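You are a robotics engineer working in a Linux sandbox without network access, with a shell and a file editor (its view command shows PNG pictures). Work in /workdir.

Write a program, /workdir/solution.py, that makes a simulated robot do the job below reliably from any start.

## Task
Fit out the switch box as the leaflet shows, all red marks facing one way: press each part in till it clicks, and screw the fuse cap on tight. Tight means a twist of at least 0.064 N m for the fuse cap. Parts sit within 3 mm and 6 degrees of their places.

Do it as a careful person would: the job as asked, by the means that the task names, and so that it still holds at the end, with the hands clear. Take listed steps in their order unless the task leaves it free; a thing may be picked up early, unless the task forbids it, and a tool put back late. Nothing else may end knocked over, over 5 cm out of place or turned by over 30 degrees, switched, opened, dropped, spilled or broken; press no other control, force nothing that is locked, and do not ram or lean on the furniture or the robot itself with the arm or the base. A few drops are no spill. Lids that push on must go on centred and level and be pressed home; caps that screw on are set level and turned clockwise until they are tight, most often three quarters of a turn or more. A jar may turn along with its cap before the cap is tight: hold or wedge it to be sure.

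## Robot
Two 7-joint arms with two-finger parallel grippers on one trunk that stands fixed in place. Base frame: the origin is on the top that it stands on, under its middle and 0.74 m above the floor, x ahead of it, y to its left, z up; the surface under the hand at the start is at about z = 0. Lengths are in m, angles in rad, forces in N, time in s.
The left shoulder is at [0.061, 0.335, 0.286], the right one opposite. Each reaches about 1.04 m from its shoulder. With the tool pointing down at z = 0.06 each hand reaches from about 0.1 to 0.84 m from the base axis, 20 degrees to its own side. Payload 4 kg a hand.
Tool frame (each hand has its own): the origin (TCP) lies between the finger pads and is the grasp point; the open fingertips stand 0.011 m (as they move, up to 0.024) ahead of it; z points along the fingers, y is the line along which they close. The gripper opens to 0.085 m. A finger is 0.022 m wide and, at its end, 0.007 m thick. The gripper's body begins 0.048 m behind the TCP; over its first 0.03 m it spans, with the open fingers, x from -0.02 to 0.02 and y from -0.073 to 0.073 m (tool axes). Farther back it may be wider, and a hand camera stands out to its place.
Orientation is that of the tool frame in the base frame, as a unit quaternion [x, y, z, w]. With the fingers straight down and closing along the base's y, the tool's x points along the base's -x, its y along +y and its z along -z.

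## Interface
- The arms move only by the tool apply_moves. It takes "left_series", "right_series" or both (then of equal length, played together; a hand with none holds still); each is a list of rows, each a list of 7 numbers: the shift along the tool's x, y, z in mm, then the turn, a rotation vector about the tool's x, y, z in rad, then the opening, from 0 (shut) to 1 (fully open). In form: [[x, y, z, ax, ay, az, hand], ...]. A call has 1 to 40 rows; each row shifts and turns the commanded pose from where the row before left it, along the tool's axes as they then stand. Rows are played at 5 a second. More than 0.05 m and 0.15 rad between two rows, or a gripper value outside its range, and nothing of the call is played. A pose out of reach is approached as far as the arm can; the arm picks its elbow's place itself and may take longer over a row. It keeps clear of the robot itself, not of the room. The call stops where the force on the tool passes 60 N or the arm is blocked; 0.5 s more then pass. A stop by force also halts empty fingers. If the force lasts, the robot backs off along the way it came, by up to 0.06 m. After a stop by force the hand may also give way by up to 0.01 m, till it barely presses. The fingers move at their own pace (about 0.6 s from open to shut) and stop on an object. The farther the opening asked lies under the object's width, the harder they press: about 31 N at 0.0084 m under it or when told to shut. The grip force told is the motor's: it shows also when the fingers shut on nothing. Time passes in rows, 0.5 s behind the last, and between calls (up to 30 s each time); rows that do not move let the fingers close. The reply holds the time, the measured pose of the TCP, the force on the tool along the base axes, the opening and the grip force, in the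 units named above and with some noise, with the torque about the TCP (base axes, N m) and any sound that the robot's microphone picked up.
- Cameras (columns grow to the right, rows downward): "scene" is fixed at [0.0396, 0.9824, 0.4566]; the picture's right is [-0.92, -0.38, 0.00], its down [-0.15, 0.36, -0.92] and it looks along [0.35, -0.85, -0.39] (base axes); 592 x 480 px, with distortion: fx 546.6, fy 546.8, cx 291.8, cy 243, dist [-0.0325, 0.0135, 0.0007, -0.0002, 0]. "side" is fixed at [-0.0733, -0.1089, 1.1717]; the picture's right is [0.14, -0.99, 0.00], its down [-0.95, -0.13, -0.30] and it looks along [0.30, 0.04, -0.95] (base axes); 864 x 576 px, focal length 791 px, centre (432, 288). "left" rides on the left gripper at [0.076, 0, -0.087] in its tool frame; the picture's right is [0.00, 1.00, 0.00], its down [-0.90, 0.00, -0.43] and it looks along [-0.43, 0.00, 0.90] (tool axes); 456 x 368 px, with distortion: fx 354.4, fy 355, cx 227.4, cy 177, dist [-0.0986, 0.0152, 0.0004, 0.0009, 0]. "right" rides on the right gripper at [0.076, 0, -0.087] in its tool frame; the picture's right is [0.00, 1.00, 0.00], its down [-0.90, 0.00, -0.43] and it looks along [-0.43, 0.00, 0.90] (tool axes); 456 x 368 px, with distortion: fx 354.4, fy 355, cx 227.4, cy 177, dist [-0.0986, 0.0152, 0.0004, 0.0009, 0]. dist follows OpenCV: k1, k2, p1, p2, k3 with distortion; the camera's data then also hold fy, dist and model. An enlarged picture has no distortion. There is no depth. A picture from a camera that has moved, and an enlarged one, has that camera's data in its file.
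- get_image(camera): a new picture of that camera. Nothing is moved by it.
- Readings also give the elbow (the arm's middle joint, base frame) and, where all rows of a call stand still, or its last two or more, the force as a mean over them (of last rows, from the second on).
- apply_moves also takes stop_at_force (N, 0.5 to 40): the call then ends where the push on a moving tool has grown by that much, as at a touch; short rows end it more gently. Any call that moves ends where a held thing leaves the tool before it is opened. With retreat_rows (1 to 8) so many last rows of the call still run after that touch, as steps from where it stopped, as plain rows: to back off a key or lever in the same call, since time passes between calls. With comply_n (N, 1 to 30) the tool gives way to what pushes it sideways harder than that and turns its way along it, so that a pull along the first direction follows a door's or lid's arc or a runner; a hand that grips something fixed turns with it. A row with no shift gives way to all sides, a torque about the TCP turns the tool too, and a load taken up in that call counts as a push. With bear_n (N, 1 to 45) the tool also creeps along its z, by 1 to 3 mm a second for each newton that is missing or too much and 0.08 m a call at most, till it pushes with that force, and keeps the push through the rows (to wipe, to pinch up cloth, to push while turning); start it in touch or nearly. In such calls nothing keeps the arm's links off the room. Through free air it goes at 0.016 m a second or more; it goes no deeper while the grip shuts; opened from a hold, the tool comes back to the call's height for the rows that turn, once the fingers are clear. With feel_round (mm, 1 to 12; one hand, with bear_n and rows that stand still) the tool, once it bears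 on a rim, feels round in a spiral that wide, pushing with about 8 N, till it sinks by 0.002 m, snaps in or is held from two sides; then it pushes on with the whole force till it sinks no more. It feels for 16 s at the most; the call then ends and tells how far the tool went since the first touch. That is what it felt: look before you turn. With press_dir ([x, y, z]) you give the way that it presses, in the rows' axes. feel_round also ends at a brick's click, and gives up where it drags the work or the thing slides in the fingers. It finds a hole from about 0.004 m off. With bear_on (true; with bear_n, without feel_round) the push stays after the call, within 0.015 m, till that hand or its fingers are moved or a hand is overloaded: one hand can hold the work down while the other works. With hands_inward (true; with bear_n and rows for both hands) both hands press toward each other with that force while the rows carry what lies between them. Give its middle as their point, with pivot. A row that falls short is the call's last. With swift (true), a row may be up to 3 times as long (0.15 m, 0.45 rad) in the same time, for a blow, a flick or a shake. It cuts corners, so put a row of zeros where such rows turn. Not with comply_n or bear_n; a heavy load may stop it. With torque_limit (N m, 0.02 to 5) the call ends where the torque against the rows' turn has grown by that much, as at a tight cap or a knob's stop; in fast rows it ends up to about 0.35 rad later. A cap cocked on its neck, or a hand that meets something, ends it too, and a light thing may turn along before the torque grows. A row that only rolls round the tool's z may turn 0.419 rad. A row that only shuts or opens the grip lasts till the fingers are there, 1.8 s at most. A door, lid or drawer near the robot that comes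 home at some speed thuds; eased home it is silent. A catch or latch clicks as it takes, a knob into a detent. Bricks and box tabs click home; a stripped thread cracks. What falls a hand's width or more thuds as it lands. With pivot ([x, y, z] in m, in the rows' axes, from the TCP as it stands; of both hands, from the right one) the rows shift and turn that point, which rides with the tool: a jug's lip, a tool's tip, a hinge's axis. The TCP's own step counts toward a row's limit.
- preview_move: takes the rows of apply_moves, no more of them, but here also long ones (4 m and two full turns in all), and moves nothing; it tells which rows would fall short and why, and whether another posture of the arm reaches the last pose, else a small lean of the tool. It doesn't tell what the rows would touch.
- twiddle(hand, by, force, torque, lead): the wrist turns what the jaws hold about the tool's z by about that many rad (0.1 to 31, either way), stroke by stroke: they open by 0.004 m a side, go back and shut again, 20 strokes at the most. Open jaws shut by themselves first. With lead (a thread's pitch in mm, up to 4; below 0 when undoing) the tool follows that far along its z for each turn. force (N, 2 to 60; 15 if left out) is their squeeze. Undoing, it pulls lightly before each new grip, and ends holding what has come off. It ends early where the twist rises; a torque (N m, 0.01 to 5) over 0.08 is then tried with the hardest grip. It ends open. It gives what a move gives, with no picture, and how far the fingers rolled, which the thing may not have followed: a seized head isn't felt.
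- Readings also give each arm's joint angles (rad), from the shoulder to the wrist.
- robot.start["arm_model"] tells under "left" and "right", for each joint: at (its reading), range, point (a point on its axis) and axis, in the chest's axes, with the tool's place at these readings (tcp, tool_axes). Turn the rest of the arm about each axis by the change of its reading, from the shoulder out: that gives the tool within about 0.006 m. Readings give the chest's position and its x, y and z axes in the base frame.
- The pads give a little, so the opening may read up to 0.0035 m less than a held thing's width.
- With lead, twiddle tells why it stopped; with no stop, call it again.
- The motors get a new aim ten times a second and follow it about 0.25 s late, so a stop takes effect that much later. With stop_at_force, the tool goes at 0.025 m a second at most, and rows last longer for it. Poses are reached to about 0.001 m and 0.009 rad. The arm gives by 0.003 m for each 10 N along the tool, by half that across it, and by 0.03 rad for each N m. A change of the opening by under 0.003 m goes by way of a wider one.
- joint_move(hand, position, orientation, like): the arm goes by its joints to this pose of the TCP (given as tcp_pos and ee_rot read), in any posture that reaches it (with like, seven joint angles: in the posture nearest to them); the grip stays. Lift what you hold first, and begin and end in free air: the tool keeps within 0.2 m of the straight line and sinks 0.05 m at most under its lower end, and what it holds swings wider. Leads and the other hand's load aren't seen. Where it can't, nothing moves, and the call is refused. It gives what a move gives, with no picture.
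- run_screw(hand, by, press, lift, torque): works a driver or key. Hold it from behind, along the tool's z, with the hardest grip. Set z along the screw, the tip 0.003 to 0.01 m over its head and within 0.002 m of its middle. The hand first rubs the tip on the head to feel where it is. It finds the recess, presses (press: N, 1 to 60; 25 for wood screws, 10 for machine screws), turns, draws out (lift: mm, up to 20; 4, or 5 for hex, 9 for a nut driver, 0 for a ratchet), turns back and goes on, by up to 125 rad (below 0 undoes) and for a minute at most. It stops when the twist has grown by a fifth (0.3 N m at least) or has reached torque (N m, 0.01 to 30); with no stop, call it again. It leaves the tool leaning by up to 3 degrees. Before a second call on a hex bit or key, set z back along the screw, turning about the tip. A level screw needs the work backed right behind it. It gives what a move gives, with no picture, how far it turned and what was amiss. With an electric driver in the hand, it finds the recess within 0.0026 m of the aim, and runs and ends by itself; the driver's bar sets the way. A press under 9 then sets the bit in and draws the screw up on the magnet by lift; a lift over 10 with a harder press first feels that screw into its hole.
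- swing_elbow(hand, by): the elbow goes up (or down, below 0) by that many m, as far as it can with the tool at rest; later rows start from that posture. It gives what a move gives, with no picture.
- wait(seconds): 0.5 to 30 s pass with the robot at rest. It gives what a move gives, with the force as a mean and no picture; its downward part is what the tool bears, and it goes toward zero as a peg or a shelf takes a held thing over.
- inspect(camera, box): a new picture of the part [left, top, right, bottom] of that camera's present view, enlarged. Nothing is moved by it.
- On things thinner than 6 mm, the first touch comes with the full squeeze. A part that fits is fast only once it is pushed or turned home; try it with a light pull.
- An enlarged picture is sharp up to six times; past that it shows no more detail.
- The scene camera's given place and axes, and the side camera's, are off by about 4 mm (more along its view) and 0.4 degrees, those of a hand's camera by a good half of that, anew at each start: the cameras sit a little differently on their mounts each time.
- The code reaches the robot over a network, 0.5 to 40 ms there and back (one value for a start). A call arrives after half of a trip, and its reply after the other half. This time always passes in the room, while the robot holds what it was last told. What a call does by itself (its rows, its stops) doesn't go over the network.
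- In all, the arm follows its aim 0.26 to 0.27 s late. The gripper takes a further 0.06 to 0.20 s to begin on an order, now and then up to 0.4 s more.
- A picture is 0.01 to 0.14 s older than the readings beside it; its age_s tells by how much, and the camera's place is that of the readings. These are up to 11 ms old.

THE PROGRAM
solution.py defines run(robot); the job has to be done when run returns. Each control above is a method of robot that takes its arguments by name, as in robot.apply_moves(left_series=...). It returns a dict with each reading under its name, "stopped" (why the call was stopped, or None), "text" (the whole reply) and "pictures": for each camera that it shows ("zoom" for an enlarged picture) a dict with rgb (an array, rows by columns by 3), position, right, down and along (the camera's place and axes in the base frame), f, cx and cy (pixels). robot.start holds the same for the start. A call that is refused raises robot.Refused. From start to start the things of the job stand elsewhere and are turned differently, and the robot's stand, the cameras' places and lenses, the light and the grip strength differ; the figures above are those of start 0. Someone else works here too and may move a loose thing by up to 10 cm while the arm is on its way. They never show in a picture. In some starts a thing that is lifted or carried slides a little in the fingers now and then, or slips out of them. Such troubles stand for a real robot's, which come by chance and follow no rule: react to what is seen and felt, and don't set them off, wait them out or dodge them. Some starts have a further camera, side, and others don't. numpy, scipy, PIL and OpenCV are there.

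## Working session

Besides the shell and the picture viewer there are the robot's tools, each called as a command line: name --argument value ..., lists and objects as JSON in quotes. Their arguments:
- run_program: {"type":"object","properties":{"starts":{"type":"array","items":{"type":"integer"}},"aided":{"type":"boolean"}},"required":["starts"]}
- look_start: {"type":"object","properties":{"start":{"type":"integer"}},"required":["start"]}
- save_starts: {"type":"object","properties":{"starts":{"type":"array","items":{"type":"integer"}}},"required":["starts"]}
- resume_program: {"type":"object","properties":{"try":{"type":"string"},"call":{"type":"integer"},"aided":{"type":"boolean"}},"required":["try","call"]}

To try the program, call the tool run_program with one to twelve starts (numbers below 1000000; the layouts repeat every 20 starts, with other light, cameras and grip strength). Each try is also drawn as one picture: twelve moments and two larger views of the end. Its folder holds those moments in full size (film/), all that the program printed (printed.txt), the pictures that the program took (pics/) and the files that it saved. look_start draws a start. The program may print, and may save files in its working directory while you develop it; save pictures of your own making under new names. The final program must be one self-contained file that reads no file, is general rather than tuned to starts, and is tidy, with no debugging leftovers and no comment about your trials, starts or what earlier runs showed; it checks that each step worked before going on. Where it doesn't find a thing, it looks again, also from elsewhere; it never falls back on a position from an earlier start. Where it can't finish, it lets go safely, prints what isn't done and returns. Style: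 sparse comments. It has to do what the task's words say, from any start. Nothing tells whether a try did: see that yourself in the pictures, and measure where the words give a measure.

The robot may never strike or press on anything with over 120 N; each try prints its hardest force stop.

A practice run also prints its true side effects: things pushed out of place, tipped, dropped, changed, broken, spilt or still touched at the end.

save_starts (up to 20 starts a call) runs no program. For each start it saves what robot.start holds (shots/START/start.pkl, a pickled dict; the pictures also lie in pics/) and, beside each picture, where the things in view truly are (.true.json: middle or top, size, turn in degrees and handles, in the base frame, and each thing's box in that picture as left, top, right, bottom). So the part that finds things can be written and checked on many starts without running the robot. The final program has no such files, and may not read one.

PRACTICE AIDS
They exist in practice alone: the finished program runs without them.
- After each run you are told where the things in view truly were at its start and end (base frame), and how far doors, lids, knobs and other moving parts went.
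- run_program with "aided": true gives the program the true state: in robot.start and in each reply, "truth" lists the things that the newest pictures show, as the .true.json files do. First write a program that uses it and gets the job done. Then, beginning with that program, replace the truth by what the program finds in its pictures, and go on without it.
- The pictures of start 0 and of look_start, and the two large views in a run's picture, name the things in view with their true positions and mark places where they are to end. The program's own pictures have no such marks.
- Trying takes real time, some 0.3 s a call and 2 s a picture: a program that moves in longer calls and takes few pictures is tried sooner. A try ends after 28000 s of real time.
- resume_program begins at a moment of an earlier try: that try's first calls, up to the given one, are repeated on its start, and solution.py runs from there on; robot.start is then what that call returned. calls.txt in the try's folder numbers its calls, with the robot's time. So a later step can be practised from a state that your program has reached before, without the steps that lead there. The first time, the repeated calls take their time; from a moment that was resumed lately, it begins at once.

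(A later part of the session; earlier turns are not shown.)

```bash
cd /workdir; cat src/see.py src/find.py src/parts.py
```

```text
from hand import *

PARTS = {'pilot lamp': 1, 'narrow switch': 2, 'three-pin socket': 1, 'fan regulator': 1, 'fuse holder': 1, 'two-pin socket': 1,
         'wide switch': 1, 'frame': 2, 'fuse': 1, 'knob': 1, 'fuse cap': 1, 'adaptor': 1, 'night lamp': 1}
FREE = (0.004, 0.004, 0.004, 0.15, 0.15, 0.15)
LEVEL = (0.004, 0.004, 0.003, 1e-4, 1e-4, 0.1)
FINE = (2, 1.2, 0.7, 0.5)


class Thing:
    def __init__(self, kind, T, fit=1.0, views=()):
        self.kind, self.shape, self.T, self.fit, self.views = kind, SHAPES[kind], T, fit, list(views)
        plain = kind == 'fuse' and abs(T[2, 2]) < 0.7
        self.sure = fit - 0.1 * plain > (0.8, 0.78 if self.standing else 1, 0.68, 0.63)[len(views)]
        self.worth, self.looks, self.failed, self.inverted = 0, 0, [], False

    @property
    def middle(self):
        return apply(self.T, self.shape.middle)

    @property
    def corners(self):
        return apply(self.T, self.shape.corners)

    @property
    def upright(self):
        return self.T[2, 2] > 0.996

    @property
    def standing(self):
        """Whether it is upright and near the ground, as most parts are."""
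        return self.upright and self.T[2, 3] < 0.02

    @property
    def solid(self):
        return self.sure or self.fit > 0.62

    def distance(self, P):
        return self.shape.distance(apply(inv(self.T), P))

    def failures(self, arm, G):
        """How often a grasp like each of G has gone wrong with this arm."""
        return sum((np.abs(self.T @ G - T)[:, :3, :3].max((1, 2)) < 0.3) * 1.0 for by, T in self.failed if by is arm)


def judged(kind, T, views, slack, axes=np.eye(3)):
    """The thing of this kind that fits the pictures best near pose T. A frame's brown is too like wood to count in full."""
    T = refine(SHAPES[kind], views, T, slack, FINE, axes)
    fit, area, share = verdict(SHAPES[kind], views, T)
    fit *= 1.17 if kind == 'frame' else 1
    thing = Thing(kind, T, fit * min(1, 0.4 + 0.7 * share), views)
    thing.worth = (fit - (0.55 if thing.upright else 0.58)) * area
    return thing


def bare(view):
    wood, blue, brown = (LIKENESS[view.colour, PAINT[p]] for p in ('wood', 'blue', 'brown'))
    seam = np.minimum(*(cv2.dilate(m, np.ones((5, 5))) for m in (wood, blue))) > 0.5
    return seam | (wood + blue > 0.3) & (brown < 0.7)


def unclaimed(view, things):
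    free = view.open > 0
    for thing in things:
        if thing.kind != 'tray':
            margin = 0.015 if thing.kind in ('leaflet', 'trunk', 'arm base') else 0.003
            claimed = view.cover(thing.shape, thing.T, 1 + int(margin * view.f / view.eye[2]))
            if thing.kind == 'rack':
                claimed &= np.max([LIKENESS[view.colour, PAINT[p]] for p in ('cream', 'red', 'green', 'yellow', 'brown')], 0) < 0.95
            free &= ~claimed
    return free


def skin(shape, T, view):
    """Points just under the faces that the view shows, and the share of each."""
    i, area = shape.spots_seen(apply(inv(T), view.eye))
    return apply(T, shape.spot[i] - 0.0015 * shape.normal[i]), area / max(area.sum(), 1)


def blobs(view, free, framing):
    """Points, a little above the ground, of each patch of the free pixels that is frame-coloured, or else not bare."""
    size = int(np.clip(0.003 * view.f / view.eye[2], 2, 9))
    odd = ~bare(view) & free & ((LIKENESS[view.colour, PAINT['brown']] > 0.7) == framing)
    odd = cv2.morphologyEx(np.uint8(odd), cv2.MORPH_OPEN, np.ones((size, size)))
    _, label = cv2.connectedComponents(cv2.dilate(odd, np.ones((size * (12 if framing else 1),) * 2)))
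    label *= odd
    for k in 1 + np.argsort(-np.bincount(label.ravel())[1:]):
        P = view.ground(np.argwhere(label == k)[:, ::-1].astype(float), 0.015)
        if len(P) / view.scale(P.mean(0)) ** 2 > (300 if framing else 50) * MM ** 2:
            yield P


def guesses(views, P, kinds, upright, floors):
    """Kinds and poses of what shows at the points P and rests at one of the heights, the likeliest first."""
    found, view = [], views[-1]
    for kind in kinds:
        shape, step = SHAPES[kind], 0.003 if kind == 'fuse' else 0.008 if kind == 'frame' and not upright else 0.005
        places = np.concatenate([view.ground(view.project(P), z + shape.middle[2]) * (X + Y) + z * Z for z in floors])
        if kind == 'frame':
            places = (places[::len(places) // 100 + 1, None] + np.r_[level(ring(0.027, 16), 0), level(ring(0.027, 16), 0.009)]).reshape(-1, 3)
        places = np.unique((places / [step, step, MM]).round(), axis=0) * [step, step, MM]
        R = turns(shape, step, upright)
        T, score = search(shape, views, resting(shape, R, np.random.default_rng(0).permutation(places)[:500000 // len(R)]), step, upright)
        found += [(s / shape.radius, kind, guess) for s, guess in zip(score, T)]
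    return [guess[1:] for guess in sorted(found, key=lambda guess: -guess[0])]


def identify(views, P, kinds, new, earlier, floors):
    """The new thing that best explains what shows at the points P, standing if it can be; None if there is none."""
    best = None
    for upright, slack in ((True, LEVEL), (False, FREE)):
        starts = itertools.islice((guess for guess in guesses(views, P, kinds, upright, floors) if new(*guess)), 10)
        things = [thing for thing in (judged(*guess, views, slack) for guess in starts) if new(thing.kind, thing.T)]
        for thing in earlier:
            if thing.upright == upright:
                things.append(judged(thing.kind, thing.T, views, slack))
                things[-1].worth += 0.03 * abs(things[-1].worth)
        if things:
            top = max(things, key=lambda thing: thing.worth)
            if top.shape.symmetry == 1:
                things += [judged(top.kind, top.T @ pose(rot(Z, k * np.pi / 2)), views, slack) for k in (1, 2, 3)]
            best = max(things + [best] * bool(best), key=lambda thing: thing.worth)
        if best and best.standing and best.fit > 0.8:
            break
    return best


def striped(T, view):
    """The knob's pose turned to where its red stripe points."""
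    face = np.c_[np.mgrid[-13:13:0.2, -13:13:0.2].reshape(2, -1).T * MM, np.full(130 ** 2, 0.0169)]
    red = face[LIKENESS[view.pick(view.colour, apply(T, face)), PAINT['red']] > 0.5, :2]
    if len(red) < 300:
        return T
    axis = np.linalg.eigh(np.cov(red.T))[1][:, 1]
    x, y = axis * np.sign(axis @ red.mean(0))
    return T @ pose(rot(Z, np.arctan2(-x, y)))


def overturned(shape, T):
    return T @ pose(rot(X, np.pi), 2 * shape.middle[2] * Z)


def twins(shape, T, rounded=False):
    """The poses in which the shape looks as at T."""
    n = 360 if rounded else shape.symmetry
    return np.array([T @ pose(R) for R in rot(Z, np.arange(n) * 2 * np.pi / n)])
from parts import *

_k = np.arange(120) + 0.5
DIRECTIONS = np.c_[np.sqrt(1 - (1 - _k / 60) ** 2)[:, None] * np.c_[np.cos(2.39996 * _k), np.sin(2.39996 * _k)], 1 - _k / 60]
SPOTS, EDGES, EDGE_WIDTH = 50, 70, 5


def spread(weights, n):
    return np.searchsorted(np.cumsum(weights), (np.arange(n) + 0.5) / n * weights.sum())


def template(shape, k):
    """Rows of point, normal or tangent, paint and weight for the shape as seen from direction k."""
    if k not in shape.templates:
        eye = shape.middle + 0.5 * DIRECTIONS[k]
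        (i, area), j = shape.spots_seen(eye), shape.edges_seen(eye)
        length = shape.length[j] * np.linalg.norm(np.cross(shape.tangent[j], DIRECTIONS[k]), axis=1)
        i, j = i[spread(area, SPOTS)], j[spread(length, EDGES)]
        shape.templates[k] = np.r_[
            np.c_[shape.spot[i], shape.normal[i], shape.paint[i], np.full(SPOTS, area.sum() / SPOTS)],
            np.c_[shape.point[j], shape.tangent[j], np.zeros(EDGES), np.full(EDGES, EDGE_WIDTH * length.sum() / EDGES)]].astype(np.float32)
    return shape.templates[k]


def rate(shape, view, T, blur):
    """Evidence in mm2 for each of the poses T."""
    if len(T) > 5000:
        return np.concatenate([rate(shape, view, some, blur) for some in np.array_split(T, len(T) // 4000 + 1)])
    halvings = int(np.clip(round(np.log2(0.5 * blur * view.f / view.eye[2])), 0, 3))
    maps, shrink = view.evidence()[halvings], 0.5 ** halvings
    C = (inv(view.T) @ T).astype(np.float32)
    bins = np.argmax(-np.einsum('nab,na->nb', C[:, :3, :3], C[:, :3, 3] + C[:, :3, :3] @ shape.middle) @ DIRECTIONS.T, axis=1)
    score = np.zeros(len(T))
    for k in np.unique(bins):
        rows, n = template(shape, k), np.flatnonzero(bins == k)
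        R = C[n, :3, :3]
        P = R @ rows[:, :3].T + C[n, :3, 3:]
        xy = P[:, :2] / np.maximum(P[:, 2:], 0.01)
        t = R @ rows[SPOTS:, 3:6].T
        t = t[:, :2] - xy[:, :, SPOTS:] * t[:, 2:]
        layer = np.c_[8 + rows[:SPOTS, 6].astype(int) + (T[n, 2, :3] @ rows[:SPOTS, 3:6].T < 0.5),
                      (np.arctan2(t[:, 1], t[:, 0]) * (8 / np.pi) + 12.5).astype(int) % 8]
        u, v = (np.clip((xy[:, a] * view.f + view.centre[a] + 0.5) * shrink + 1, 0, maps.shape[1 - a] - 1).astype(int) for a in (0, 1))
        score[n] = (maps[v, u, layer] @ rows[:, 7] - NEUTRAL * rows[:, 7].sum()) / 255
    return score


def novelty(shape, view, T):
    """How much speaks for the shape at T that nothing known accounts for; 0 if nothing does."""
    rows = template(shape, np.argmax(DIRECTIONS @ (apply(inv(T), view.eye) - shape.middle)))
    return rate(shape, view, T[None], 0.002)[0] / rows[:, 7].sum()


def distinct(shape, T, score, count):
    x = T[:, :3, 0]
    side = {1: x, 2: 0.5 * (x[:, :, None] * x[:, None]).reshape(-1, 9)}.get(shape.symmetry, x[:, :0])
    key = np.c_[(T[:, :3, :3] @ shape.middle + T[:, :3, 3]) / shape.radius, T[:, :3, 2], side]
    score, kept = score.copy(), []
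    while len(kept) < count and score.max() > -np.inf:
        kept.append(np.argmax(score))
        score[np.linalg.norm(key - key[kept[-1]], axis=1) < 0.6] = -np.inf
    return T[kept]


def search(shape, views, T, step, upright, count=6):
    """The best few poses near the given ones, which lie about a step apart."""
    rng = np.random.default_rng(0)
    score = sum(rate(shape, v, T, step) for v in views)
    T = distinct(shape, T, score, count)
    n = 50 if upright else 150
    while step > 1.2 * MM:
        turn = rng.normal(0, min(step / shape.radius, 0.25) * 0.8, (len(T), n, 3)) * (Z if upright else 1)
        shift = rng.normal(0, step * 0.6, (len(T), n, 3)) * (X + Y)
        shift += rng.normal(0, step * (not upright), (len(T), n, 1)) * unit(views[-1].eye - T[:, None, :3, 3])
        turn[:, 0] = shift[:, 0] = 0
        tries = np.repeat(T[:, None], n, 1)
        tries[..., :3, :3] = Rot.from_rotvec(turn.reshape(-1, 3)).as_matrix().reshape(len(T), n, 3, 3) @ T[:, None, :3, :3]
        tries[..., :3, 3] += shift + (T[:, None, :3, :3] - tries[..., :3, :3]) @ shape.middle
        step *= 0.7
        score = sum(rate(shape, v, tries.reshape(-1, 4, 4), step) for v in views).reshape(len(T), n)
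        T = tries[np.arange(len(T)), score.argmax(1)]
    order = np.argsort(-score.max(1))
    return T[order], score.max(1)[order]


def turns(shape, step, upright):
    """Orientations that move the shape's far corners by about a step from one to the next."""
    n = int(np.clip(np.pi * shape.radius / step, 12, 40)) // 4 * 4
    spins = rot(Z, np.arange(max(n // shape.symmetry, 1)) * 2 * np.pi / n)
    if upright:
        return spins
    if shape is SHAPES['frame']:
        leans = rot(Y, np.arange(-3, 4) * 0.14)[:, None] @ rot(X, np.arange(-4, 5) * 0.29)
        return (spins[:, None, None] @ leans).reshape(-1, 3, 3)
    ups = DIRECTIONS[::3]
    leans = Rot.from_rotvec(unit(np.cross(Z, ups)) * np.arccos(ups[:, 2:])).as_matrix()
    return (leans[:, None] @ rot(Z, np.arange(12 // shape.symmetry) * np.pi / 6)).reshape(-1, 3, 3)


def resting(shape, R, places):
    """Poses with each orientation, resting at each place."""
    T = np.tile(np.eye(4), (len(R), len(places), 1, 1))
    T[..., :3, :3] = R[:, None]
    T[..., :3, 3] = places - np.c_[(R @ shape.middle)[:, :2], (R[:, 2] @ shape.corners.T).min(1)][:, None]
    return T.reshape(-1, 4, 4)


def verdict(shape, views, T):
    """How well the pictures bear out outline, paint and marks, from 0 to 1; the area seen in mm2; and its share of the whole."""
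    edges, length = support(shape, views, T)
    seen, whole = [], 0
    for view in views:
        i, area = shape.spots_seen(apply(inv(T), view.eye))
        P = apply(T, shape.spot[i])
        steep = shape.normal[i] @ T[2, :3] < 0.5
        area = area * np.where(steep, 0.5, 1)
        whole += area.sum()
        seen.append((area * view.shows(P), LIKENESS[view.pick(view.colour, P), shape.paint[i] + steep], shape.paint[i]))
    area, likeness, paint = map(np.concatenate, zip(*seen))
    marks = area * np.isin(paint, [PAINT[name] for name in ('red', 'yellow', 'hole')])
    lacking = max(1 - 2 * (marks @ likeness + 5) / (marks.sum() + 10), 0)
    fit = (edges + area @ likeness / max(area.sum(), 1)) / 2 * (1 - 0.25 * lacking)
    return fit, area.sum() + EDGE_WIDTH * length, area.sum() / max(whole, 1)


CELL = 0.004
GROUND = np.dstack(np.meshgrid(np.arange(-0.2, 1, CELL), np.arange(-1.1, 1.1, CELL), 0, indexing='ij')).reshape(300, -1, 3)
FLAT = (0.01, 0.01, 1e-4, 1e-4, 1e-4, 0.1)
BOX_SEEN = 0.45


def chart(views, paint, z=0):
    """For each view and ground cell: 1 where that paint shows at height z, -1 where another does, else 0."""
    return np.array([v.pick(np.where(LIKENESS[v.colour, PAINT[paint]] > 0.5, 1, -1) * v.open, GROUND + z * Z) for v in views])


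def patches(mask, least):
    mask = cv2.morphologyEx(np.uint8(mask), cv2.MORPH_OPEN, np.ones((3, 3)))
    _, label, stats, _ = cv2.connectedComponentsWithStats(mask)
    return [GROUND[label == k] for k in 1 + np.argsort(-stats[1:, 4]) if stats[k, 4] * CELL ** 2 > least]


def find_table(views):
    top = (chart(views, 'wood') > 0).any(0) | (chart(views, 'blue') > 0).any(0)
    cells = patches(top, 0)[0][:, :2]
    return np.percentile(cells, [0.1, 99.9], axis=0), top


def find_leaflet(views, table, top):
    inside = ((GROUND[..., :2] > table[0]) & (GROUND[..., :2] < table[1])).all(2)
    vote = np.where(top, -2, (chart(views, 'white') > 0).any(0) * inside).astype(np.float32)
    behind, ahead = (cv2.boxFilter(vote, -1, (round(0.42 / CELL), 10), anchor=(52, k)) for k in (0, 9))
    T = pose(rot(Z, -np.pi / 2), GROUND.reshape(-1, 3)[np.argmax(behind - 0.2 * np.maximum(ahead, -1))])
    return refine(SHAPES['leaflet'], views, T, (0.01, 0.02, 1e-4, 1e-4, 1e-4, 0.03), (12, 8, 5, 3))


def find_trays(views):
    for cells in patches(chart(views, 'blue', 0.014).sum(0) > 0, 0.04):
        centre, size, angle = cv2.minAreaRect(np.float32(cells[:, :2]))
        R = rot(Z, np.radians(angle + 90 * (size[0] > size[1])))
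        yield refine(SHAPES['tray'], views, pose(R, [*centre, 0]), FLAT, (3, 2))


def find_box(shape, views, places):
    T = search(shape, views, resting(shape, turns(shape, 0.02, True), places), 0.02, True)[0][0]
    T = [refine(shape, views, T @ pose(R), FLAT, (5, 3, 2, 1)) for R in rot(Z, np.array([0, np.pi]))]
    return max(T, key=lambda T: verdict(shape, views, T)[0])
from geom import *

SLOT_X, SLOT_Y = (-62.5, -37.5, 0, 50), (42, -42)
RACK_PLACES = (('fuse', (61, -95, 0)), ('frame', (-42, 15, 7)), ('frame', (-42, 100, 7)))
BAR, KNOB_RIBS = 5.7 * MM, 12
THREE_PINS, TWO_PINS = ((3.9, (0, 11.1)), (2.9, (9.55, -11.1)), (2.9, (-9.55, -11.1))), ((2.9, (9.55, 0)), (2.9, (-9.55, 0)))


def module(width, paint):
    return [(block(width, 45, 18.2, 30), paint), (block(width - 4.4, 40, 0, 18.2), 'black')]


def holes(pattern, z):
    return [(level(ring(r, 16), z, at), 'hole') for r, at in pattern]


def pins(pattern, z):
    return [(lathe((r - 0.4, 0), (r - 0.4, z), at=at, n=12), 'brass') for r, at in pattern]


def switch(width):
    rocker, mark = block(width - 5, 36, 30, 31), level(rect(10, 6), 0, (0, 12))
    rocker[4:, 2], mark[:, 2] = 32.6 + 0.075 * rocker[4:, 1], 32.7 + 0.075 * mark[:, 1]
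    return Shape(module(width, 'white') + [(rocker, 'white')], [(mark, 'red')])


def dial():
    dots = [(level(ring(1.15, 8), 30, (19.7 * np.sin(a), 19.7 * np.cos(a))), 'black') for a in np.arange(1, 6) * np.pi / 3.5]
    return Shape(module(49.2, 'white') + [(lathe((3, 30), (3, 41)), 'steel')], dots + [(level(ring(1.9, 12), 30, (0, 19.8)), 'red')])


def rack():
    solids = [(block(7, 154, 0, 7, (x, 57)), 'grey') for x in (-102, 18)] + [(lathe((9.1, 0), (9.1, 12.2), at=RACK_PLACES[0][1][:2]), 'black')]
    stands = ((-92, THREE_PINS), (-7, TWO_PINS))
    return Shape(solids + [(block(49.6, 47.6, 0, 19.3, (x, -95)), 'grey') for x, _ in stands],
                 [(outline + [x, -95, 0], paint) for x, pattern in stands for outline, paint in holes(pattern, 19.3)], 1.5)


def leaflet():
    sheet, prop = (np.array([(x, y, z) for x in (-w, w) for y, z in side])
                   for w, side in ((210, ((0, 0), (2, 0), (191, 265), (193, 265))), (208, ((4, 0), (193, 0), (193, 260)))))
    return Shape([(sheet, 'white'), (prop, 'unknown')], step=4)


SHAPES = {
    'box': Shape([(block(199, 159, 0, 42), 'slate'), (block(14, 15, 14, 28, (0, 87)), 'black')],
                 [(level(rect(46.3 if x >= 0 else 21.3, 41), 42, (x, y)), 'black') for x in SLOT_X for y in SLOT_Y], 2.5),
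    'pilot lamp': Shape(module(24.2, 'white') + [(block(15.7, 29.8, 30, 33), 'red')], symmetry=2),
    'narrow switch': switch(24.2),
    'wide switch': switch(49.2),
    'three-pin socket': Shape(module(49.3, 'cream'), holes(THREE_PINS, 30)),
    'two-pin socket': Shape(module(49.3, 'grey'), holes(TWO_PINS, 30), symmetry=2),
    'fan regulator': dial(),
    'fuse holder': Shape(module(24.0, 'black') + [(lathe((6.7, 30), (6.7, 36)), 'brass')], holes([(4.4, (0, 0))], 36), symmetry=2),
    'frame': Shape([(block(163, 5.7, 0, 10, (0, y)), 'brown') for y in (-26.7, 26.7)]
                   + [(block(5.7, 54, 0, 9.8, (x, 0)), 'brown') for x in (-78.65, 78.65)], step=1.5, symmetry=2),
    'fuse': Shape([(lathe((3.05, 0), (3.05, 31.7), n=16), 'steel')], symmetry=12),
    'knob': Shape([(lathe((14.9, 0), (14.9, 12), (14.3, 15.3), (13.3, 16.5), n=32), 'lead')], [(level(rect(3, 10.7), 16.9, (0, 6.7)), 'red')]),
    'fuse cap': Shape([(lathe((11, 0), (11, 18.5), (9, 20), n=32), 'black')], [(level(ring(6.1, 16), 20), 'yellow')], symmetry=12),
    'adaptor': Shape([(block(39.8, 41.8, 16.5, 48, r=2.6), 'white')] + pins(THREE_PINS, 16.5), holes(THREE_PINS, 48)),
    'night lamp': Shape([(block(40, 33.8, 16, 36, r=2.6), 'white'), (lathe((14, 36), (15.2, 47), (12.6, 55.6), (6.6, 61)), 'green')]
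                        + pins(TWO_PINS, 16), symmetry=2),
    'tray': Shape([(block(292, 302, 0, 4), 'blue')] + [(block(290, 9, 0, 16, (0, y)), 'blue') for y in (-155.5, 155.5)]
                  + [(block(9, 300, 0, 16, (x, 0)), 'blue') for x in (-150.5, 150.5)], step=2.5, symmetry=2),
    'rack': rack(),
    'leaflet': leaflet(),
    'trunk': Shape([(points, 'unknown') for points in (lathe((51, 0), (51, 46)), lathe((40, 46), (40, 92)), block(190, 60, 90, 112, (-23, 0)),
                    np.r_[level(ring(19, 12), 110, (-8, 0)), level(ring(19, 12), 800, (-215, 0))])], step=3),
    'arm base': Shape([(lathe((52, 0), (56, 340), n=12), 'unknown')], step=3),
}
```

```bash
cd /workdir; cat src/geom.py; cat my/replay.py my/sn.py my/snap.py my/rec.py my/lg.sh my/mk.sh
```

```text
import collections
import contextlib
import functools
import itertools

import cv2
import numpy as np
from scipy.sparse.csgraph import dijkstra
from scipy.spatial import ConvexHull, cKDTree
from scipy.spatial.transform import Rotation as Rot

MM = 0.001
X, Y, Z = np.eye(3)

# Mean and spread of log brightness, log red/blue and log green/magenta on faces that look up.
PAINTS = {
    'wood': (4.58, 0.51, 0.012, 0.45, 0.11, 0.025),
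    'blue': (4.45, -0.55, -0.06, 0.45, 0.14, 0.025),
    'white': (5.3, 0.03, 0.01, 0.22, 0.06, 0.025),
    'cream': (5.25, 0.24, 0.07, 0.22, 0.06, 0.025),
    'grey': (4.93, -0.05, -0.01, 0.24, 0.06, 0.025),
    'lead': (4.68, -0.05, -0.01, 0.3, 0.06, 0.025),
    'steel': (4.9, -0.01, 0, 0.4, 0.09, 0.025),
    'black': (3.8, -0.02, -0.01, 0.5, 0.16, 0.03),
    'hole': (3.6, 0.1, 0.03, 0.4, 0.35, 0.08),
    'red': (4.55, 1.0, -0.47, 0.35, 0.42, 0.15),
    'green': (4.5, -0.2, 0.72, 0.35, 0.15, 0.2),
    'yellow': (4.68, 1.22, 0.46, 0.3, 0.25, 0.12),
    'brass': (4.55, 0.92, 0.27, 0.6, 0.3, 0.1),
    'brown': (4.3, 0.58, -0.05, 0.36, 0.2, 0.025),
    'slate': (4.57, -0.17, 0.01, 0.27, 0.08, 0.02),
    'unknown': (0, 0, 0, 0.1, 0.1, 0.1),
}
# The colour of the box's top, by which the cameras are balanced.
BOX_COLOUR = (81, 90, 98)
PAINT = {name: 2 * i for i, name in enumerate(PAINTS)}
# How much it counts that a light paint shows darker than it is, as in the hand's shadow.
SHADE = 0.65


def colour_table():
    """For each colour, how surely it is each paint, on a flat and on a steep face, and not the table or a tray."""
    rgb = np.indices((64,) * 3, np.float32).reshape(3, -1).T * 4 + 2
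    tone = np.log(rgb + 12) @ np.float32([[1 / 3, 1, -0.5], [1 / 3, 0, 1], [1 / 3, -1, -0.5]])
    table = np.empty((len(rgb), 2 * len(PAINTS)), np.float32)
    for k, (model, steep) in enumerate(itertools.product(np.float32(list(PAINTS.values())), (0, 1))):
        mean, spread = model[:3] * (1 - steep * np.float32([0.14, 0.3, 0.3])), np.hypot(model[3:], steep * np.float32([0.25, 0.3, 0.04]))
        off = (tone - mean) / spread
        off[:, 0] *= np.where((off[:, 0] < 0) & (mean[0] > 4.5) & (k > 3), SHADE, 1)
        table[:, k] = np.exp(-0.5 * np.square(off).sum(1))
    ground = table[:, PAINT['wood']] + table[:, PAINT['blue']]
    for k, near in enumerate(table.T):
        near /= near + 0.03 + ground * (k > 3)
    return table


LIKENESS = colour_table()
PAINT_BYTES, NEUTRAL = np.uint8(255 * LIKENESS), 89


def unit(v):
    return v / (np.linalg.norm(v, axis=-1, keepdims=True) + 1e-12)


def rot(axis, angle):
    return Rot.from_rotvec(np.multiply.outer(angle, axis)).as_matrix()


def rotvec(R):
    return Rot.from_matrix(R).as_rotvec()


def pose(R=None, p=(0, 0, 0)):
    T = np.eye(4)
    T[:3, 3] = p
    if R is not None:
        T[:3, :3] = R
    return T


def inv(T):
    return np.linalg.inv(T)


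def apply(T, P):
    return P @ T[:3, :3].T + T[:3, 3]


def shifted(T, d):
    return pose(T[:3, :3], T[:3, 3] + d)


def ring(r, n=24):
    a = np.arange(n) * 2 * np.pi / n
    return r * np.c_[np.cos(a), np.sin(a)]


def rect(w, l):
    return np.array([[w, l], [-w, l], [-w, -l], [w, -l]]) / 2


def level(outline, z, at=(0, 0)):
    return np.c_[outline + at, np.full(len(outline), z)]


def block(w, l, z0, z1, at=(0, 0), r=0):
    if not r:
        return np.r_[level(rect(w, l), z0, at), level(rect(w, l), z1, at)]
    ball = np.concatenate([level(ring(r * np.cos(a), 12), r * np.sin(a)) for a in np.radians(np.arange(-90, 91, 30))])
    return (block(w - 2 * r, l - 2 * r, z0 + r, z1 - r, at)[:, None] + ball).reshape(-1, 3)


def lathe(*profile, at=(0, 0), n=24):
    return np.concatenate([level(ring(r, n), z, at) for r, z in profile])


class Shape:
    """Convex solids and flat marks, given in mm as (points, paint), sampled along edges and faces."""

    def __init__(self, solids, marks=(), step=1.0, symmetry=1):
        self.solids, self.marks, self.symmetry = list(solids), list(marks), symmetry
        edges, faces, planes = [], [], []
        rng = np.random.default_rng(0)

        def add_edge(a, b, left, right, crease):
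            n = max(1, round(np.linalg.norm(b - a) / step))
            points = a + np.outer((np.arange(n) + 0.5) / n, b - a)
            edges.append(np.c_[points, np.tile([*unit(b - a), *left, *right, crease, np.linalg.norm(b - a) / n], (n, 1))])

        for points, paint in solids:
            hull = ConvexHull(points)
            normal = hull.equations[:, :3]
            planes.append(np.unique(hull.equations.round(6), axis=0) * [1, 1, 1, MM])
            bend = np.einsum('nd,nkd->nk', normal, normal[hull.neighbors])
            for i, k in np.argwhere((bend < 0.9999) & (hull.neighbors > np.arange(len(bend))[:, None])):
                add_edge(*points[np.delete(hull.simplices[i], k)], normal[i], normal[hull.neighbors[i, k]], bend[i, k] < 0.6)
            tri = points[hull.simplices]
            area = np.linalg.norm(np.cross(tri[:, 1] - tri[:, 0], tri[:, 2] - tri[:, 0]), axis=1) / 2
            n = int(area.sum() / (3 * step) ** 2) + 1
            pick = np.searchsorted(np.cumsum(area), (np.arange(n) + 0.5) / n * area.sum())
            spots = np.einsum('nk,nkd->nd', rng.dirichlet([1, 1, 1], n), tri[pick])
            faces.append(np.c_[spots, normal[pick], np.tile([area.sum() / n, PAINT[paint]], (n, 1))])
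        faces = np.concatenate(faces)
        for outline, paint in marks:
            ahead, middle = np.roll(outline, -1, axis=0), outline.mean(0)
            up = np.cross(outline - middle, ahead - middle).sum(0) / 2
            area, up = np.linalg.norm(up), unit(up)
            for a, b in zip(outline, ahead):
                add_edge(a, b, up, up, True)
            faces = faces[(np.abs((faces[:, :3] - middle) @ up) > 0.6)
                          | (np.cross(ahead - outline, faces[:, None, :3] - outline) @ up < 0).any(1)]
            spots = np.concatenate([middle + k * (outline[::len(outline) // 4] - middle) for k in (0.25, 0.55)]) + 0.3 * up
            weight = max(area, min(4 * area, 200)) / len(spots)
            faces = np.r_[faces, np.c_[spots, np.tile([*up, weight, PAINT[paint]], (len(spots), 1))]]
        edges = np.concatenate(edges)
        self.point, self.tangent, self.side = edges[:, :3] * MM, edges[:, 3:6], edges[:, 6:12].reshape(-1, 2, 3)
        self.crease, self.length = edges[:, 12] > 0, edges[:, 13]
        self.spot, self.normal, self.area, self.paint = faces[:, :3] * MM, faces[:, 3:6], faces[:, 6], faces[:, 7].astype(int)
        self.planes, self.first = np.concatenate(planes), np.cumsum([0] + [len(p) for p in planes[:-1]])
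        corners = np.concatenate([s[0] for s in solids]) * MM
        self.corners = corners[ConvexHull(corners).vertices]
        self.middle = (corners.min(0) + corners.max(0)) / 2
        self.radius = np.linalg.norm(self.corners - self.middle, axis=1).max()
        cloud = np.r_[corners, self.point, self.spot]
        self.cloud = cloud[np.unique((cloud / (3 * step * MM)).round(), axis=0, return_index=True)[1]]
        self.templates = {}

    def hides(self, P, eye, margin=-0.15 * MM):
        d = P @ self.planes[:, :3].T + self.planes[:, 3] - margin
        rate = self.planes[:, :3] @ eye + self.planes[:, 3] - margin - d
        t = -d / np.where(np.abs(rate) < 1e-9, 1e-9, rate)
        enter = np.maximum.reduceat(np.where(rate <= -1e-9, t, 0), self.first, axis=1)
        leave = np.minimum.reduceat(np.where(rate <= -1e-9, 1, t), self.first, axis=1)
        return (np.maximum(enter, 0) < np.minimum(leave, 1)).any(1)

    def distance(self, P):
        return np.maximum.reduceat(P @ self.planes[:, :3].T + self.planes[:, 3], self.first, axis=1).min(1)

    def edges_seen(self, eye):
        facing = np.einsum('nkd,nd->nk', self.side, unit(eye - self.point))
        front = (facing > 0).sum(1)
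        i = np.flatnonzero((front == 1) | (front == 2) & self.crease & (facing.min(1) > 0.08))
        return i[~self.hides(self.point[i], eye)]

    def spots_seen(self, eye):
        facing = np.einsum('nd,nd->n', self.normal, unit(eye - self.spot))
        i = np.flatnonzero(facing > 0.15)
        i = i[~self.hides(self.spot[i], eye)]
        return i, self.area[i] * facing[i]


class View:
    """One undistorted picture with the pose of its camera."""

    def __init__(self, picture, mount=np.eye(4), gain=np.ones(3)):
        axes = Rot.from_matrix(np.c_[picture['right'], picture['down'], picture['along']]).as_matrix()
        self.given, self.raw = pose(axes, picture['position']), picture['rgb']
        self.f, self.centre = picture['f'], np.array([picture['cx'], picture['cy']]) - 0.5
        self.size = np.array(self.raw.shape[1::-1])
        self.open = np.ones(self.raw.shape[:2], np.uint8)
        self.blockers, self.accounted = [], np.zeros((2, *self.open.shape), np.uint8)
        self.correct(mount, gain)

    def correct(self, mount, gain):
        """Allows for the camera's place on its mount and for its colour cast."""
        self.T = self.given @ mount
        self.rgb = cv2.GaussianBlur(np.minimum(self.raw * gain, 255 * min(*gain, 1)).astype(np.float32), (0, 0), 0.8)
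        self.colour = (self.rgb.astype(np.int32) >> 2) @ np.int32([4096, 64, 1])
        View.evidence.cache_clear()

    @property
    def eye(self):
        return self.T[:3, 3]

    def project(self, P):
        c = (P - self.eye) @ self.T[:3, :3]
        return c[..., :2] / np.maximum(c[..., 2:], 1e-3) * self.f + self.centre

    def ground(self, uv, z):
        d = np.concatenate([(uv - self.centre) / self.f, np.ones_like(uv[..., :1])], -1) @ self.T[:3, :3].T
        return self.eye + d * (z - self.eye[2]) / np.minimum(d[..., 2:], -1e-3)

    def scale(self, p):
        return self.f / ((p - self.eye) @ self.T[:3, 2])

    def shows(self, P, border=3):
        uv, rays = self.project(P), unit(P - self.eye)
        ok = ((uv > border) & (uv < self.size - 1 - border)).all(1)
        for shape, T, margin in self.blockers:
            middle = apply(T, shape.middle)
            near = ok & (np.linalg.norm(np.cross(rays, middle - self.eye), axis=1) < shape.radius + margin)
            if near.any():
                ok[near] = ~shape.hides(apply(inv(T), P[near]), apply(inv(T), self.eye), margin)
        return ok

    def outline(self, shape, T):
        """Indices, places, pixels and pixel normals of the shape's visible edge samples."""
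        i = shape.edges_seen(apply(inv(T), self.eye))
        i = i[self.shows(apply(T, shape.point[i]))]
        P = apply(T, shape.point[i])
        uv = self.project(P)
        t = self.project(P + 1e-4 * shape.tangent[i] @ T[:3, :3].T) - uv
        seen = np.linalg.norm(t, axis=1) / (1e-4 * self.scale(P)) * shape.length[i]
        return i, P, uv, unit(t[:, ::-1] * [1, -1]), seen

    def draw(self, pieces, T):
        paints = np.zeros_like(self.open)
        for points, paint in sorted(pieces, key=lambda piece: piece[0][:, 2].max()):
            uv = self.project(apply(T, points * MM)).clip(-5000, 5000).round().astype(np.int32)
            cv2.fillConvexPoly(paints, cv2.convexHull(uv), PAINT[paint])
        return paints

    def cover(self, shape, T, grow=0):
        return cv2.dilate(self.draw(shape.solids, T), np.ones((2 * grow + 1,) * 2)) > 0

    def account_for(self, shape, T):
        """Notes the edges and paints that a known thing explains, so that they are no evidence of another."""
        paints, (_, P, uv, _, _) = self.draw(shape.solids + shape.marks, T), self.outline(shape, T)
        for pixel, scale in zip(uv.round().astype(int).tolist(), self.scale(P)):
            cv2.circle(self.accounted[0], pixel, int(0.0016 * scale) + 1, 1, -1)
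        self.accounted[1] |= (paints > 0) & (np.maximum(LIKENESS[self.colour, paints], LIKENESS[self.colour, paints + 1]) > 0.7)

    def pick(self, image, P):
        u, v = np.moveaxis(np.clip(self.project(P) + 1.5, 0, self.size + 1).astype(int), -1, 0)
        return np.pad(image, 1)[v, u]

    @functools.lru_cache(4)
    def evidence(self):
        """Maps at four scales that speak for edges by direction and for paints by slope."""
        dx, dy = (cv2.Sobel(self.rgb, -1, 1 - a, a) / 4 for a in (0, 1))
        xx, yy, xy = (dx * dx).sum(2), (dy * dy).sum(2), (dx * dy).sum(2)
        strength = np.clip((np.sqrt(xx + yy) / (np.linalg.norm(self.rgb, axis=2) + 40) - 0.025) / 0.1, 0, 1)
        turn = np.arctan2(2 * xy, xx - yy)[..., None] - np.arange(8, dtype=np.float32) * np.pi / 4
        m, maps = np.dstack([np.uint8(255 * strength[..., None] * np.maximum(np.cos(turn), 0) ** 2), PAINT_BYTES[self.colour]]), []
        for layers, accounted in zip((m[..., :8], m[..., 8:]), self.accounted > 0):
            layers[accounted] = np.minimum(layers[accounted], NEUTRAL)
        m[self.open == 0] = NEUTRAL
        for _ in range(4):
            maps.append(np.pad(cv2.GaussianBlur(m, (3, 3), 0.6), ((1, 1), (1, 1), (0, 0)), constant_values=NEUTRAL))
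            m[..., :8] = cv2.dilate(m[..., :8].copy(), np.ones((3, 3)))
            m = cv2.resize(m, None, fx=0.5, fy=0.5)
        return maps


def sample(image, uv):
    uv = uv.astype(np.float32)
    return cv2.remap(image, uv[..., 0], uv[..., 1], cv2.INTER_LINEAR, borderMode=cv2.BORDER_REPLICATE)


def find_edges(view, uv, normal, reach):
    """Offset in pixels to the likeliest edge along each normal, and its contrast."""
    n = int(reach) + 3
    steps = np.arange(-n - 1, n + 2)
    line = uv[:, None] + steps[:, None] * normal[:, None]
    aside = 1.2 * normal[:, None, ::-1] * [1, -1]
    profile = (sample(view.rgb, line) + sample(view.rgb, line + aside) + sample(view.rgb, line - aside)) / 3
    slope = np.linalg.norm(profile[:, 2:] - profile[:, :-2], axis=2)
    contrast = slope / (np.linalg.norm(profile[:, 1:-1], axis=2) + 40)
    a, b, c = slope[:, :-2], slope[:, 1:-1], slope[:, 2:]
    worth = np.where((b >= a) & (b > c), np.sqrt(np.minimum(contrast[:, 1:-1], 0.25)), 0)
    k = np.argmax(worth * np.exp(-(steps[2:-2] / reach) ** 2), axis=1)
    rows = np.arange(len(uv))
    a, b, c = a[rows, k], b[rows, k], c[rows, k]
    return steps[2:-2][k] + (a - c) / np.minimum(2 * (a - 2 * b + c), -1e-6), worth[rows, k] ** 2


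def edge_terms(view, shape, T, reach):
    """Edge misses in m, their weights, and their slopes by a shift and a turn of the shape about its middle."""
    i, P, uv, normal, seen = view.outline(shape, T)
    if not len(i):
        return i, P, np.zeros((0, 3)), np.zeros(0), np.zeros(0), seen
    scale = view.scale(P)
    miss, contrast = find_edges(view, uv, normal, max(reach * scale.mean(), 1.5))
    pull = np.c_[normal, -np.einsum('nd,nd->n', normal, uv - view.centre) / view.f] @ view.T[:3, :3].T
    return i, P, pull, miss / scale, np.clip((contrast - 0.012) / 0.04, 0, 1), seen


def nudge(T, d, about):
    R = Rot.from_rotvec(d[3:]).as_matrix()
    return pose(R, about + d[:3] - R @ about) @ T


def refine(shape, views, T, slack, reaches=(3, 2, 1.2, 0.7, 0.5), axes=np.eye(3)):
    """Fits the pose to the pictures' edges; slack is the leeway for shifts and turns along the given axes."""
    start, frame = T, np.kron(np.eye(2), axes)
    prior = frame @ np.diag(1 / np.square(slack)) @ frame.T
    for reach in np.array(reaches) * MM:
        middle = apply(T, shape.middle)
        _, P, pull, miss, sure, seen = (np.concatenate(v) for v in zip(*(edge_terms(v, shape, T, reach) for v in views)))
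        J = np.c_[pull, np.cross(P - middle, pull)]
        off = np.r_[middle - apply(start, shape.middle), rotvec(T[:3, :3] @ start[:3, :3].T)]
        d = np.zeros(6)
        for width in (1, 0.5, 0.35):
            w = sure * seen / (1 + ((miss - J @ d) / (width * reach)) ** 2) ** 2 / (1.5 * reach) ** 2
            d = np.linalg.solve(J.T * w @ J + prior, J.T * w @ miss - prior @ off)
        T = nudge(T, d, middle)
    return T


def support(shape, views, T, within=0.6 * MM):
    """Share of the visible outline that lies on edges in the pictures, and the visible length in mm."""
    found = total = 0
    for view in views:
        i, P, _, miss, sure, seen = edge_terms(view, shape, T, within)
        if len(i):
            found += (sure * seen)[np.abs(miss) < max(within, 1 / view.scale(P).mean())].sum()
            total += seen.sum()
    return found / max(total, 1), total


def calibrate(shape, views, T, slack):
    """Fits the camera's place on its mount together with the pose of one thing seen from several sides."""
    mount, prior = np.eye(4), np.diag(1 / np.square([*slack, 0.004, 0.004, 0.004, 0.007, 0.007, 0.007]))
    off = np.zeros(12)
    for reach in np.array([5, 4, 3, 2, 1.5, 1, 0.7, 0.7]) * MM:
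        middle, rows = apply(T, shape.middle), []
        for view in views:
            view.T = view.given @ mount
            _, P, pull, miss, sure, seen = edge_terms(view, shape, T, reach)
            R = view.T[:3, :3]
            rows.append((np.c_[pull, np.cross(P - middle, pull), -pull @ R, -np.cross(P - view.eye, pull) @ R], miss, sure * seen))
        J, miss, sure = (np.concatenate(v) for v in zip(*rows))
        d = np.zeros(12)
        for width in (1, 0.5, 0.35):
            w = sure / (1 + ((miss - J @ d) / (width * reach)) ** 2) ** 2 / (1.5 * reach) ** 2
            d = np.linalg.solve(J.T * w @ J + prior, J.T * w @ miss - prior @ off)
        off += d
        T, mount = nudge(T, d[:6], middle), mount @ nudge(np.eye(4), d[6:], np.zeros(3))
    for view in views:
        view.T = view.given @ mount
    return T, mount


def top_colour(shape, views, T):
    """The colour in which the pictures show the plain top of the shape."""
    P = apply(T, shape.spot[(shape.normal[:, 2] > 0.9) & (shape.paint == PAINT[shape.solids[0][1]])])
    return np.median(np.concatenate([sample(view.raw, view.project(P[view.shows(P)])[None])[0] for view in views]), axis=0)
# replay.py RUN [from-call]: runs the present source against a recorded try, up to the first call that differs
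import sys,pickle,subprocess,cv2,numpy as np,glob,os
class Diverged(BaseException): pass
class Replay:
    replay=True
    class Refused(Exception): pass
    def __init__(s,run,loose=False,stop=None):
        s.dir=f'/workdir/runs/{run}'; s.start,s.calls=pickle.load(open(s.dir+'/rec.pkl','rb')); s.files=sorted(glob.glob(s.dir+'/pics/*_zoom.png'),key=lambda f:int(f.split('/')[-1].split('_')[0])); s.k=0; s.i=0; s.loose=loose; s.stop=stop
    def __getattr__(s,name):
        def call(**k):
            if s.i>=len(s.calls) or s.i==s.stop: raise Diverged('end')
            n,kk,r=s.calls[s.i]; s.i+=1
            if n!=name or (name=='joint_move' and np.abs(np.subtract(k['position'],kk['position'])).max()>0.02): raise Diverged(f'call {s.i}: {name} vs {n}')
            if isinstance(r,str): raise s.Refused(r)
            r=dict(r)
            if name=='inspect':
                p=r['pictures']['zoom']; rgb=cv2.imread(s.files[s.k])[:,:,::-1].copy(); s.k+=1; assert int(rgb.sum())==p['rgb']; r['pictures']={'zoom':dict(p,rgb=rgb)}
            return r
        return call
def program(path=None):
    if not path: path=f'/tmp/dev_{os.getpid()}.py'; subprocess.run(['/workdir/my/mk.sh','dev',path])
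    g={'__name__':'sol'}; exec(compile(open(path).read(),path,'exec'),g); return g
def until(run,stop,g=None):
    "replays up to call `stop`; gives the program's globals and the job"
    os.environ['DEV_RUN']=run; g=g or program(); jobs=[]; g['wrap'](g['Job'],'__init__',lambda s,r:jobs.append(s))
    try: g['run'](Replay(run,stop=stop))
    except Diverged as e: print('stopped:',e)
    return g,jobs[0]
if __name__=='__main__':
    g,job=until(sys.argv[1],int(sys.argv[3]) if sys.argv[3:] else None)
    print('\n'.join(l for l in g['LOG'] if int(l[:4])>=int((sys.argv+[0])[2])))
import sys,pickle,time
sys.path.insert(0,'/workdir/my')
from replay import *
import rec as RC
def setup(name,G=None,echo=True):
    g=program(); st=pickle.load(open(f'/workdir/my/snaps/{name}.pkl','rb')); run=st['run']
    class Rb:
        start=st['start']; Refused=Exception
        def inspect(s,**k): return {'pictures':{'zoom':s.pic}}
    rb=Rb(); g['REC']=g['Recorder'](rb); job=g['restore'](st,rb); calls=RC.rec(run)[1]; g['ECHO']=echo
    def view(n,at=None):
        for c in calls[:n]:
            if not isinstance(c[2],str): job.room.readings.update({k:v for k,v in c[2].items() if k!='pictures'})
        rb.pic=RC.pic(run,n); return job.scout.look(job.room.arms[calls[n-1][1]['camera']=='right'],at=at)
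    if G is not None: G.update({k:v for k,v in g.items() if k[0]!='_' and k not in('view','print')})
    np.set_printoptions(precision=2,suppress=True,linewidth=200)
    return g,job,view
# snap.py RUN call...: replays a try with its own program and saves the job's state at the first fit/examine/scan at or after each call
import sys,pickle,os
sys.path.insert(0,'/workdir/my')
from replay import *
run=sys.argv[1]; os.environ['DEV_RUN']=run; g=program(f'/workdir/runs/{run}/solution.py'); todo=sorted(map(int,sys.argv[2:])); jobs=[]
g['wrap'](g['Job'],'__init__',lambda s,r:jobs.append(s))
def dump(*a,**k):
    R=g['REC']; job=jobs[0]; room=job.room
    if R.n<todo[0] or not room.box: return
    n=todo.pop(0)
    st=dict(run=run,n=R.n,t=R.t,start={k:v for k,v in R.start.items() if k!='truth'},readings={k:v for k,v in room.readings.items() if k not in('pictures','truth')},table=room.table,
        things=[(t.kind,t.T,t.fit,t.sure) for t in room.things],arms=[(a.mount,a.gain,a.home,a.aim,a.opening) for a in room.arms],active=room.arms.index(room.active),
        fitted=[tuple(s) for s in job.fitted],wanted=dict(job.scout.wanted))
    pickle.dump(st,open(f'/workdir/my/snaps/{run}_{n}.pkl','wb')); print(run,n,'at',R.n,flush=True)
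    if not todo: raise Diverged('done')
for c,m in (('Planner','transfer'),('Scout','examine'),('Scout','scan'),('Scout','scan_top')): g['wrap'](g[c],m,dump)
try: g['run'](Replay(run))
except Diverged as e: print(run,'stopped:',e)
# rec.py RUN cols scale call...: montage of the pictures of these calls (a-b for ranges) in /tmp/m.png
import sys,pickle,glob,cv2,functools,numpy as np
sys.path.insert(0,'/workdir/my')
from mont import mont
@functools.lru_cache(None)
def rec(run):
    start,calls=pickle.load(open(f'/workdir/runs/{run}/rec.pkl','rb'))
    F=sorted(glob.glob(f'/workdir/runs/{run}/pics/*_zoom.png'),key=lambda f:int(f.split('/')[-1].split('_')[0]))
    N=[i+1 for i,c in enumerate(calls) if c[0]=='inspect']
    return start,calls,dict(zip(N,F))
def pic(run,n):
    _,calls,F=rec(run); return dict(calls[n-1][2]['pictures']['zoom'],rgb=cv2.imread(F[n])[:,:,::-1].copy())
if __name__=='__main__':
    F=rec(sys.argv[1])[2]; ims=[]
    for a in sys.argv[4:]:
        lo,hi=(map(int,a.split('-')) if '-' in a else (int(a),)*2)
        for n in range(lo,hi+1):
            if n in F:
                im=cv2.imread(F[n]); k=min(1,400/im.shape[0]); im=cv2.resize(im,None,fx=k,fy=k); cv2.putText(im,str(n),(5,25),0,0.8,(0,255,255),2); ims.append(im)
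    mont(ims,int(sys.argv[2]),'/tmp/m.png',float(sys.argv[3]))
#!/bin/bash
# lg.sh RUN [pattern]: the gist of a log
grep -E "TROUBLE|done|DROP|plan |PUT|CRASH|tight|examined|${2:-resumed}" /workdir/runs/$1/log.txt | grep -v "plan .* None" | cut -c1-130
#!/bin/bash
# mk.sh [dev] [out]: builds solution.py
cd /workdir; python3 - "$@" <<'P'
import re,sys
parts=[re.sub(r'(?m)^from (geom|kin|parts|find|hand|see|arm|room|plan|scout) import \*\n','',open(f'src/{m}.py').read()).strip('\n') for m in 'geom parts find hand see kin arm room plan scout job'.split()]
s='\n\n\n'.join(parts)+'\n'
if sys.argv[1:2]==['dev']: s+=open('my/devtail.py').read()
open(sys.argv[2] if sys.argv[2:] else 'solution.py','w').write(s)
P
```

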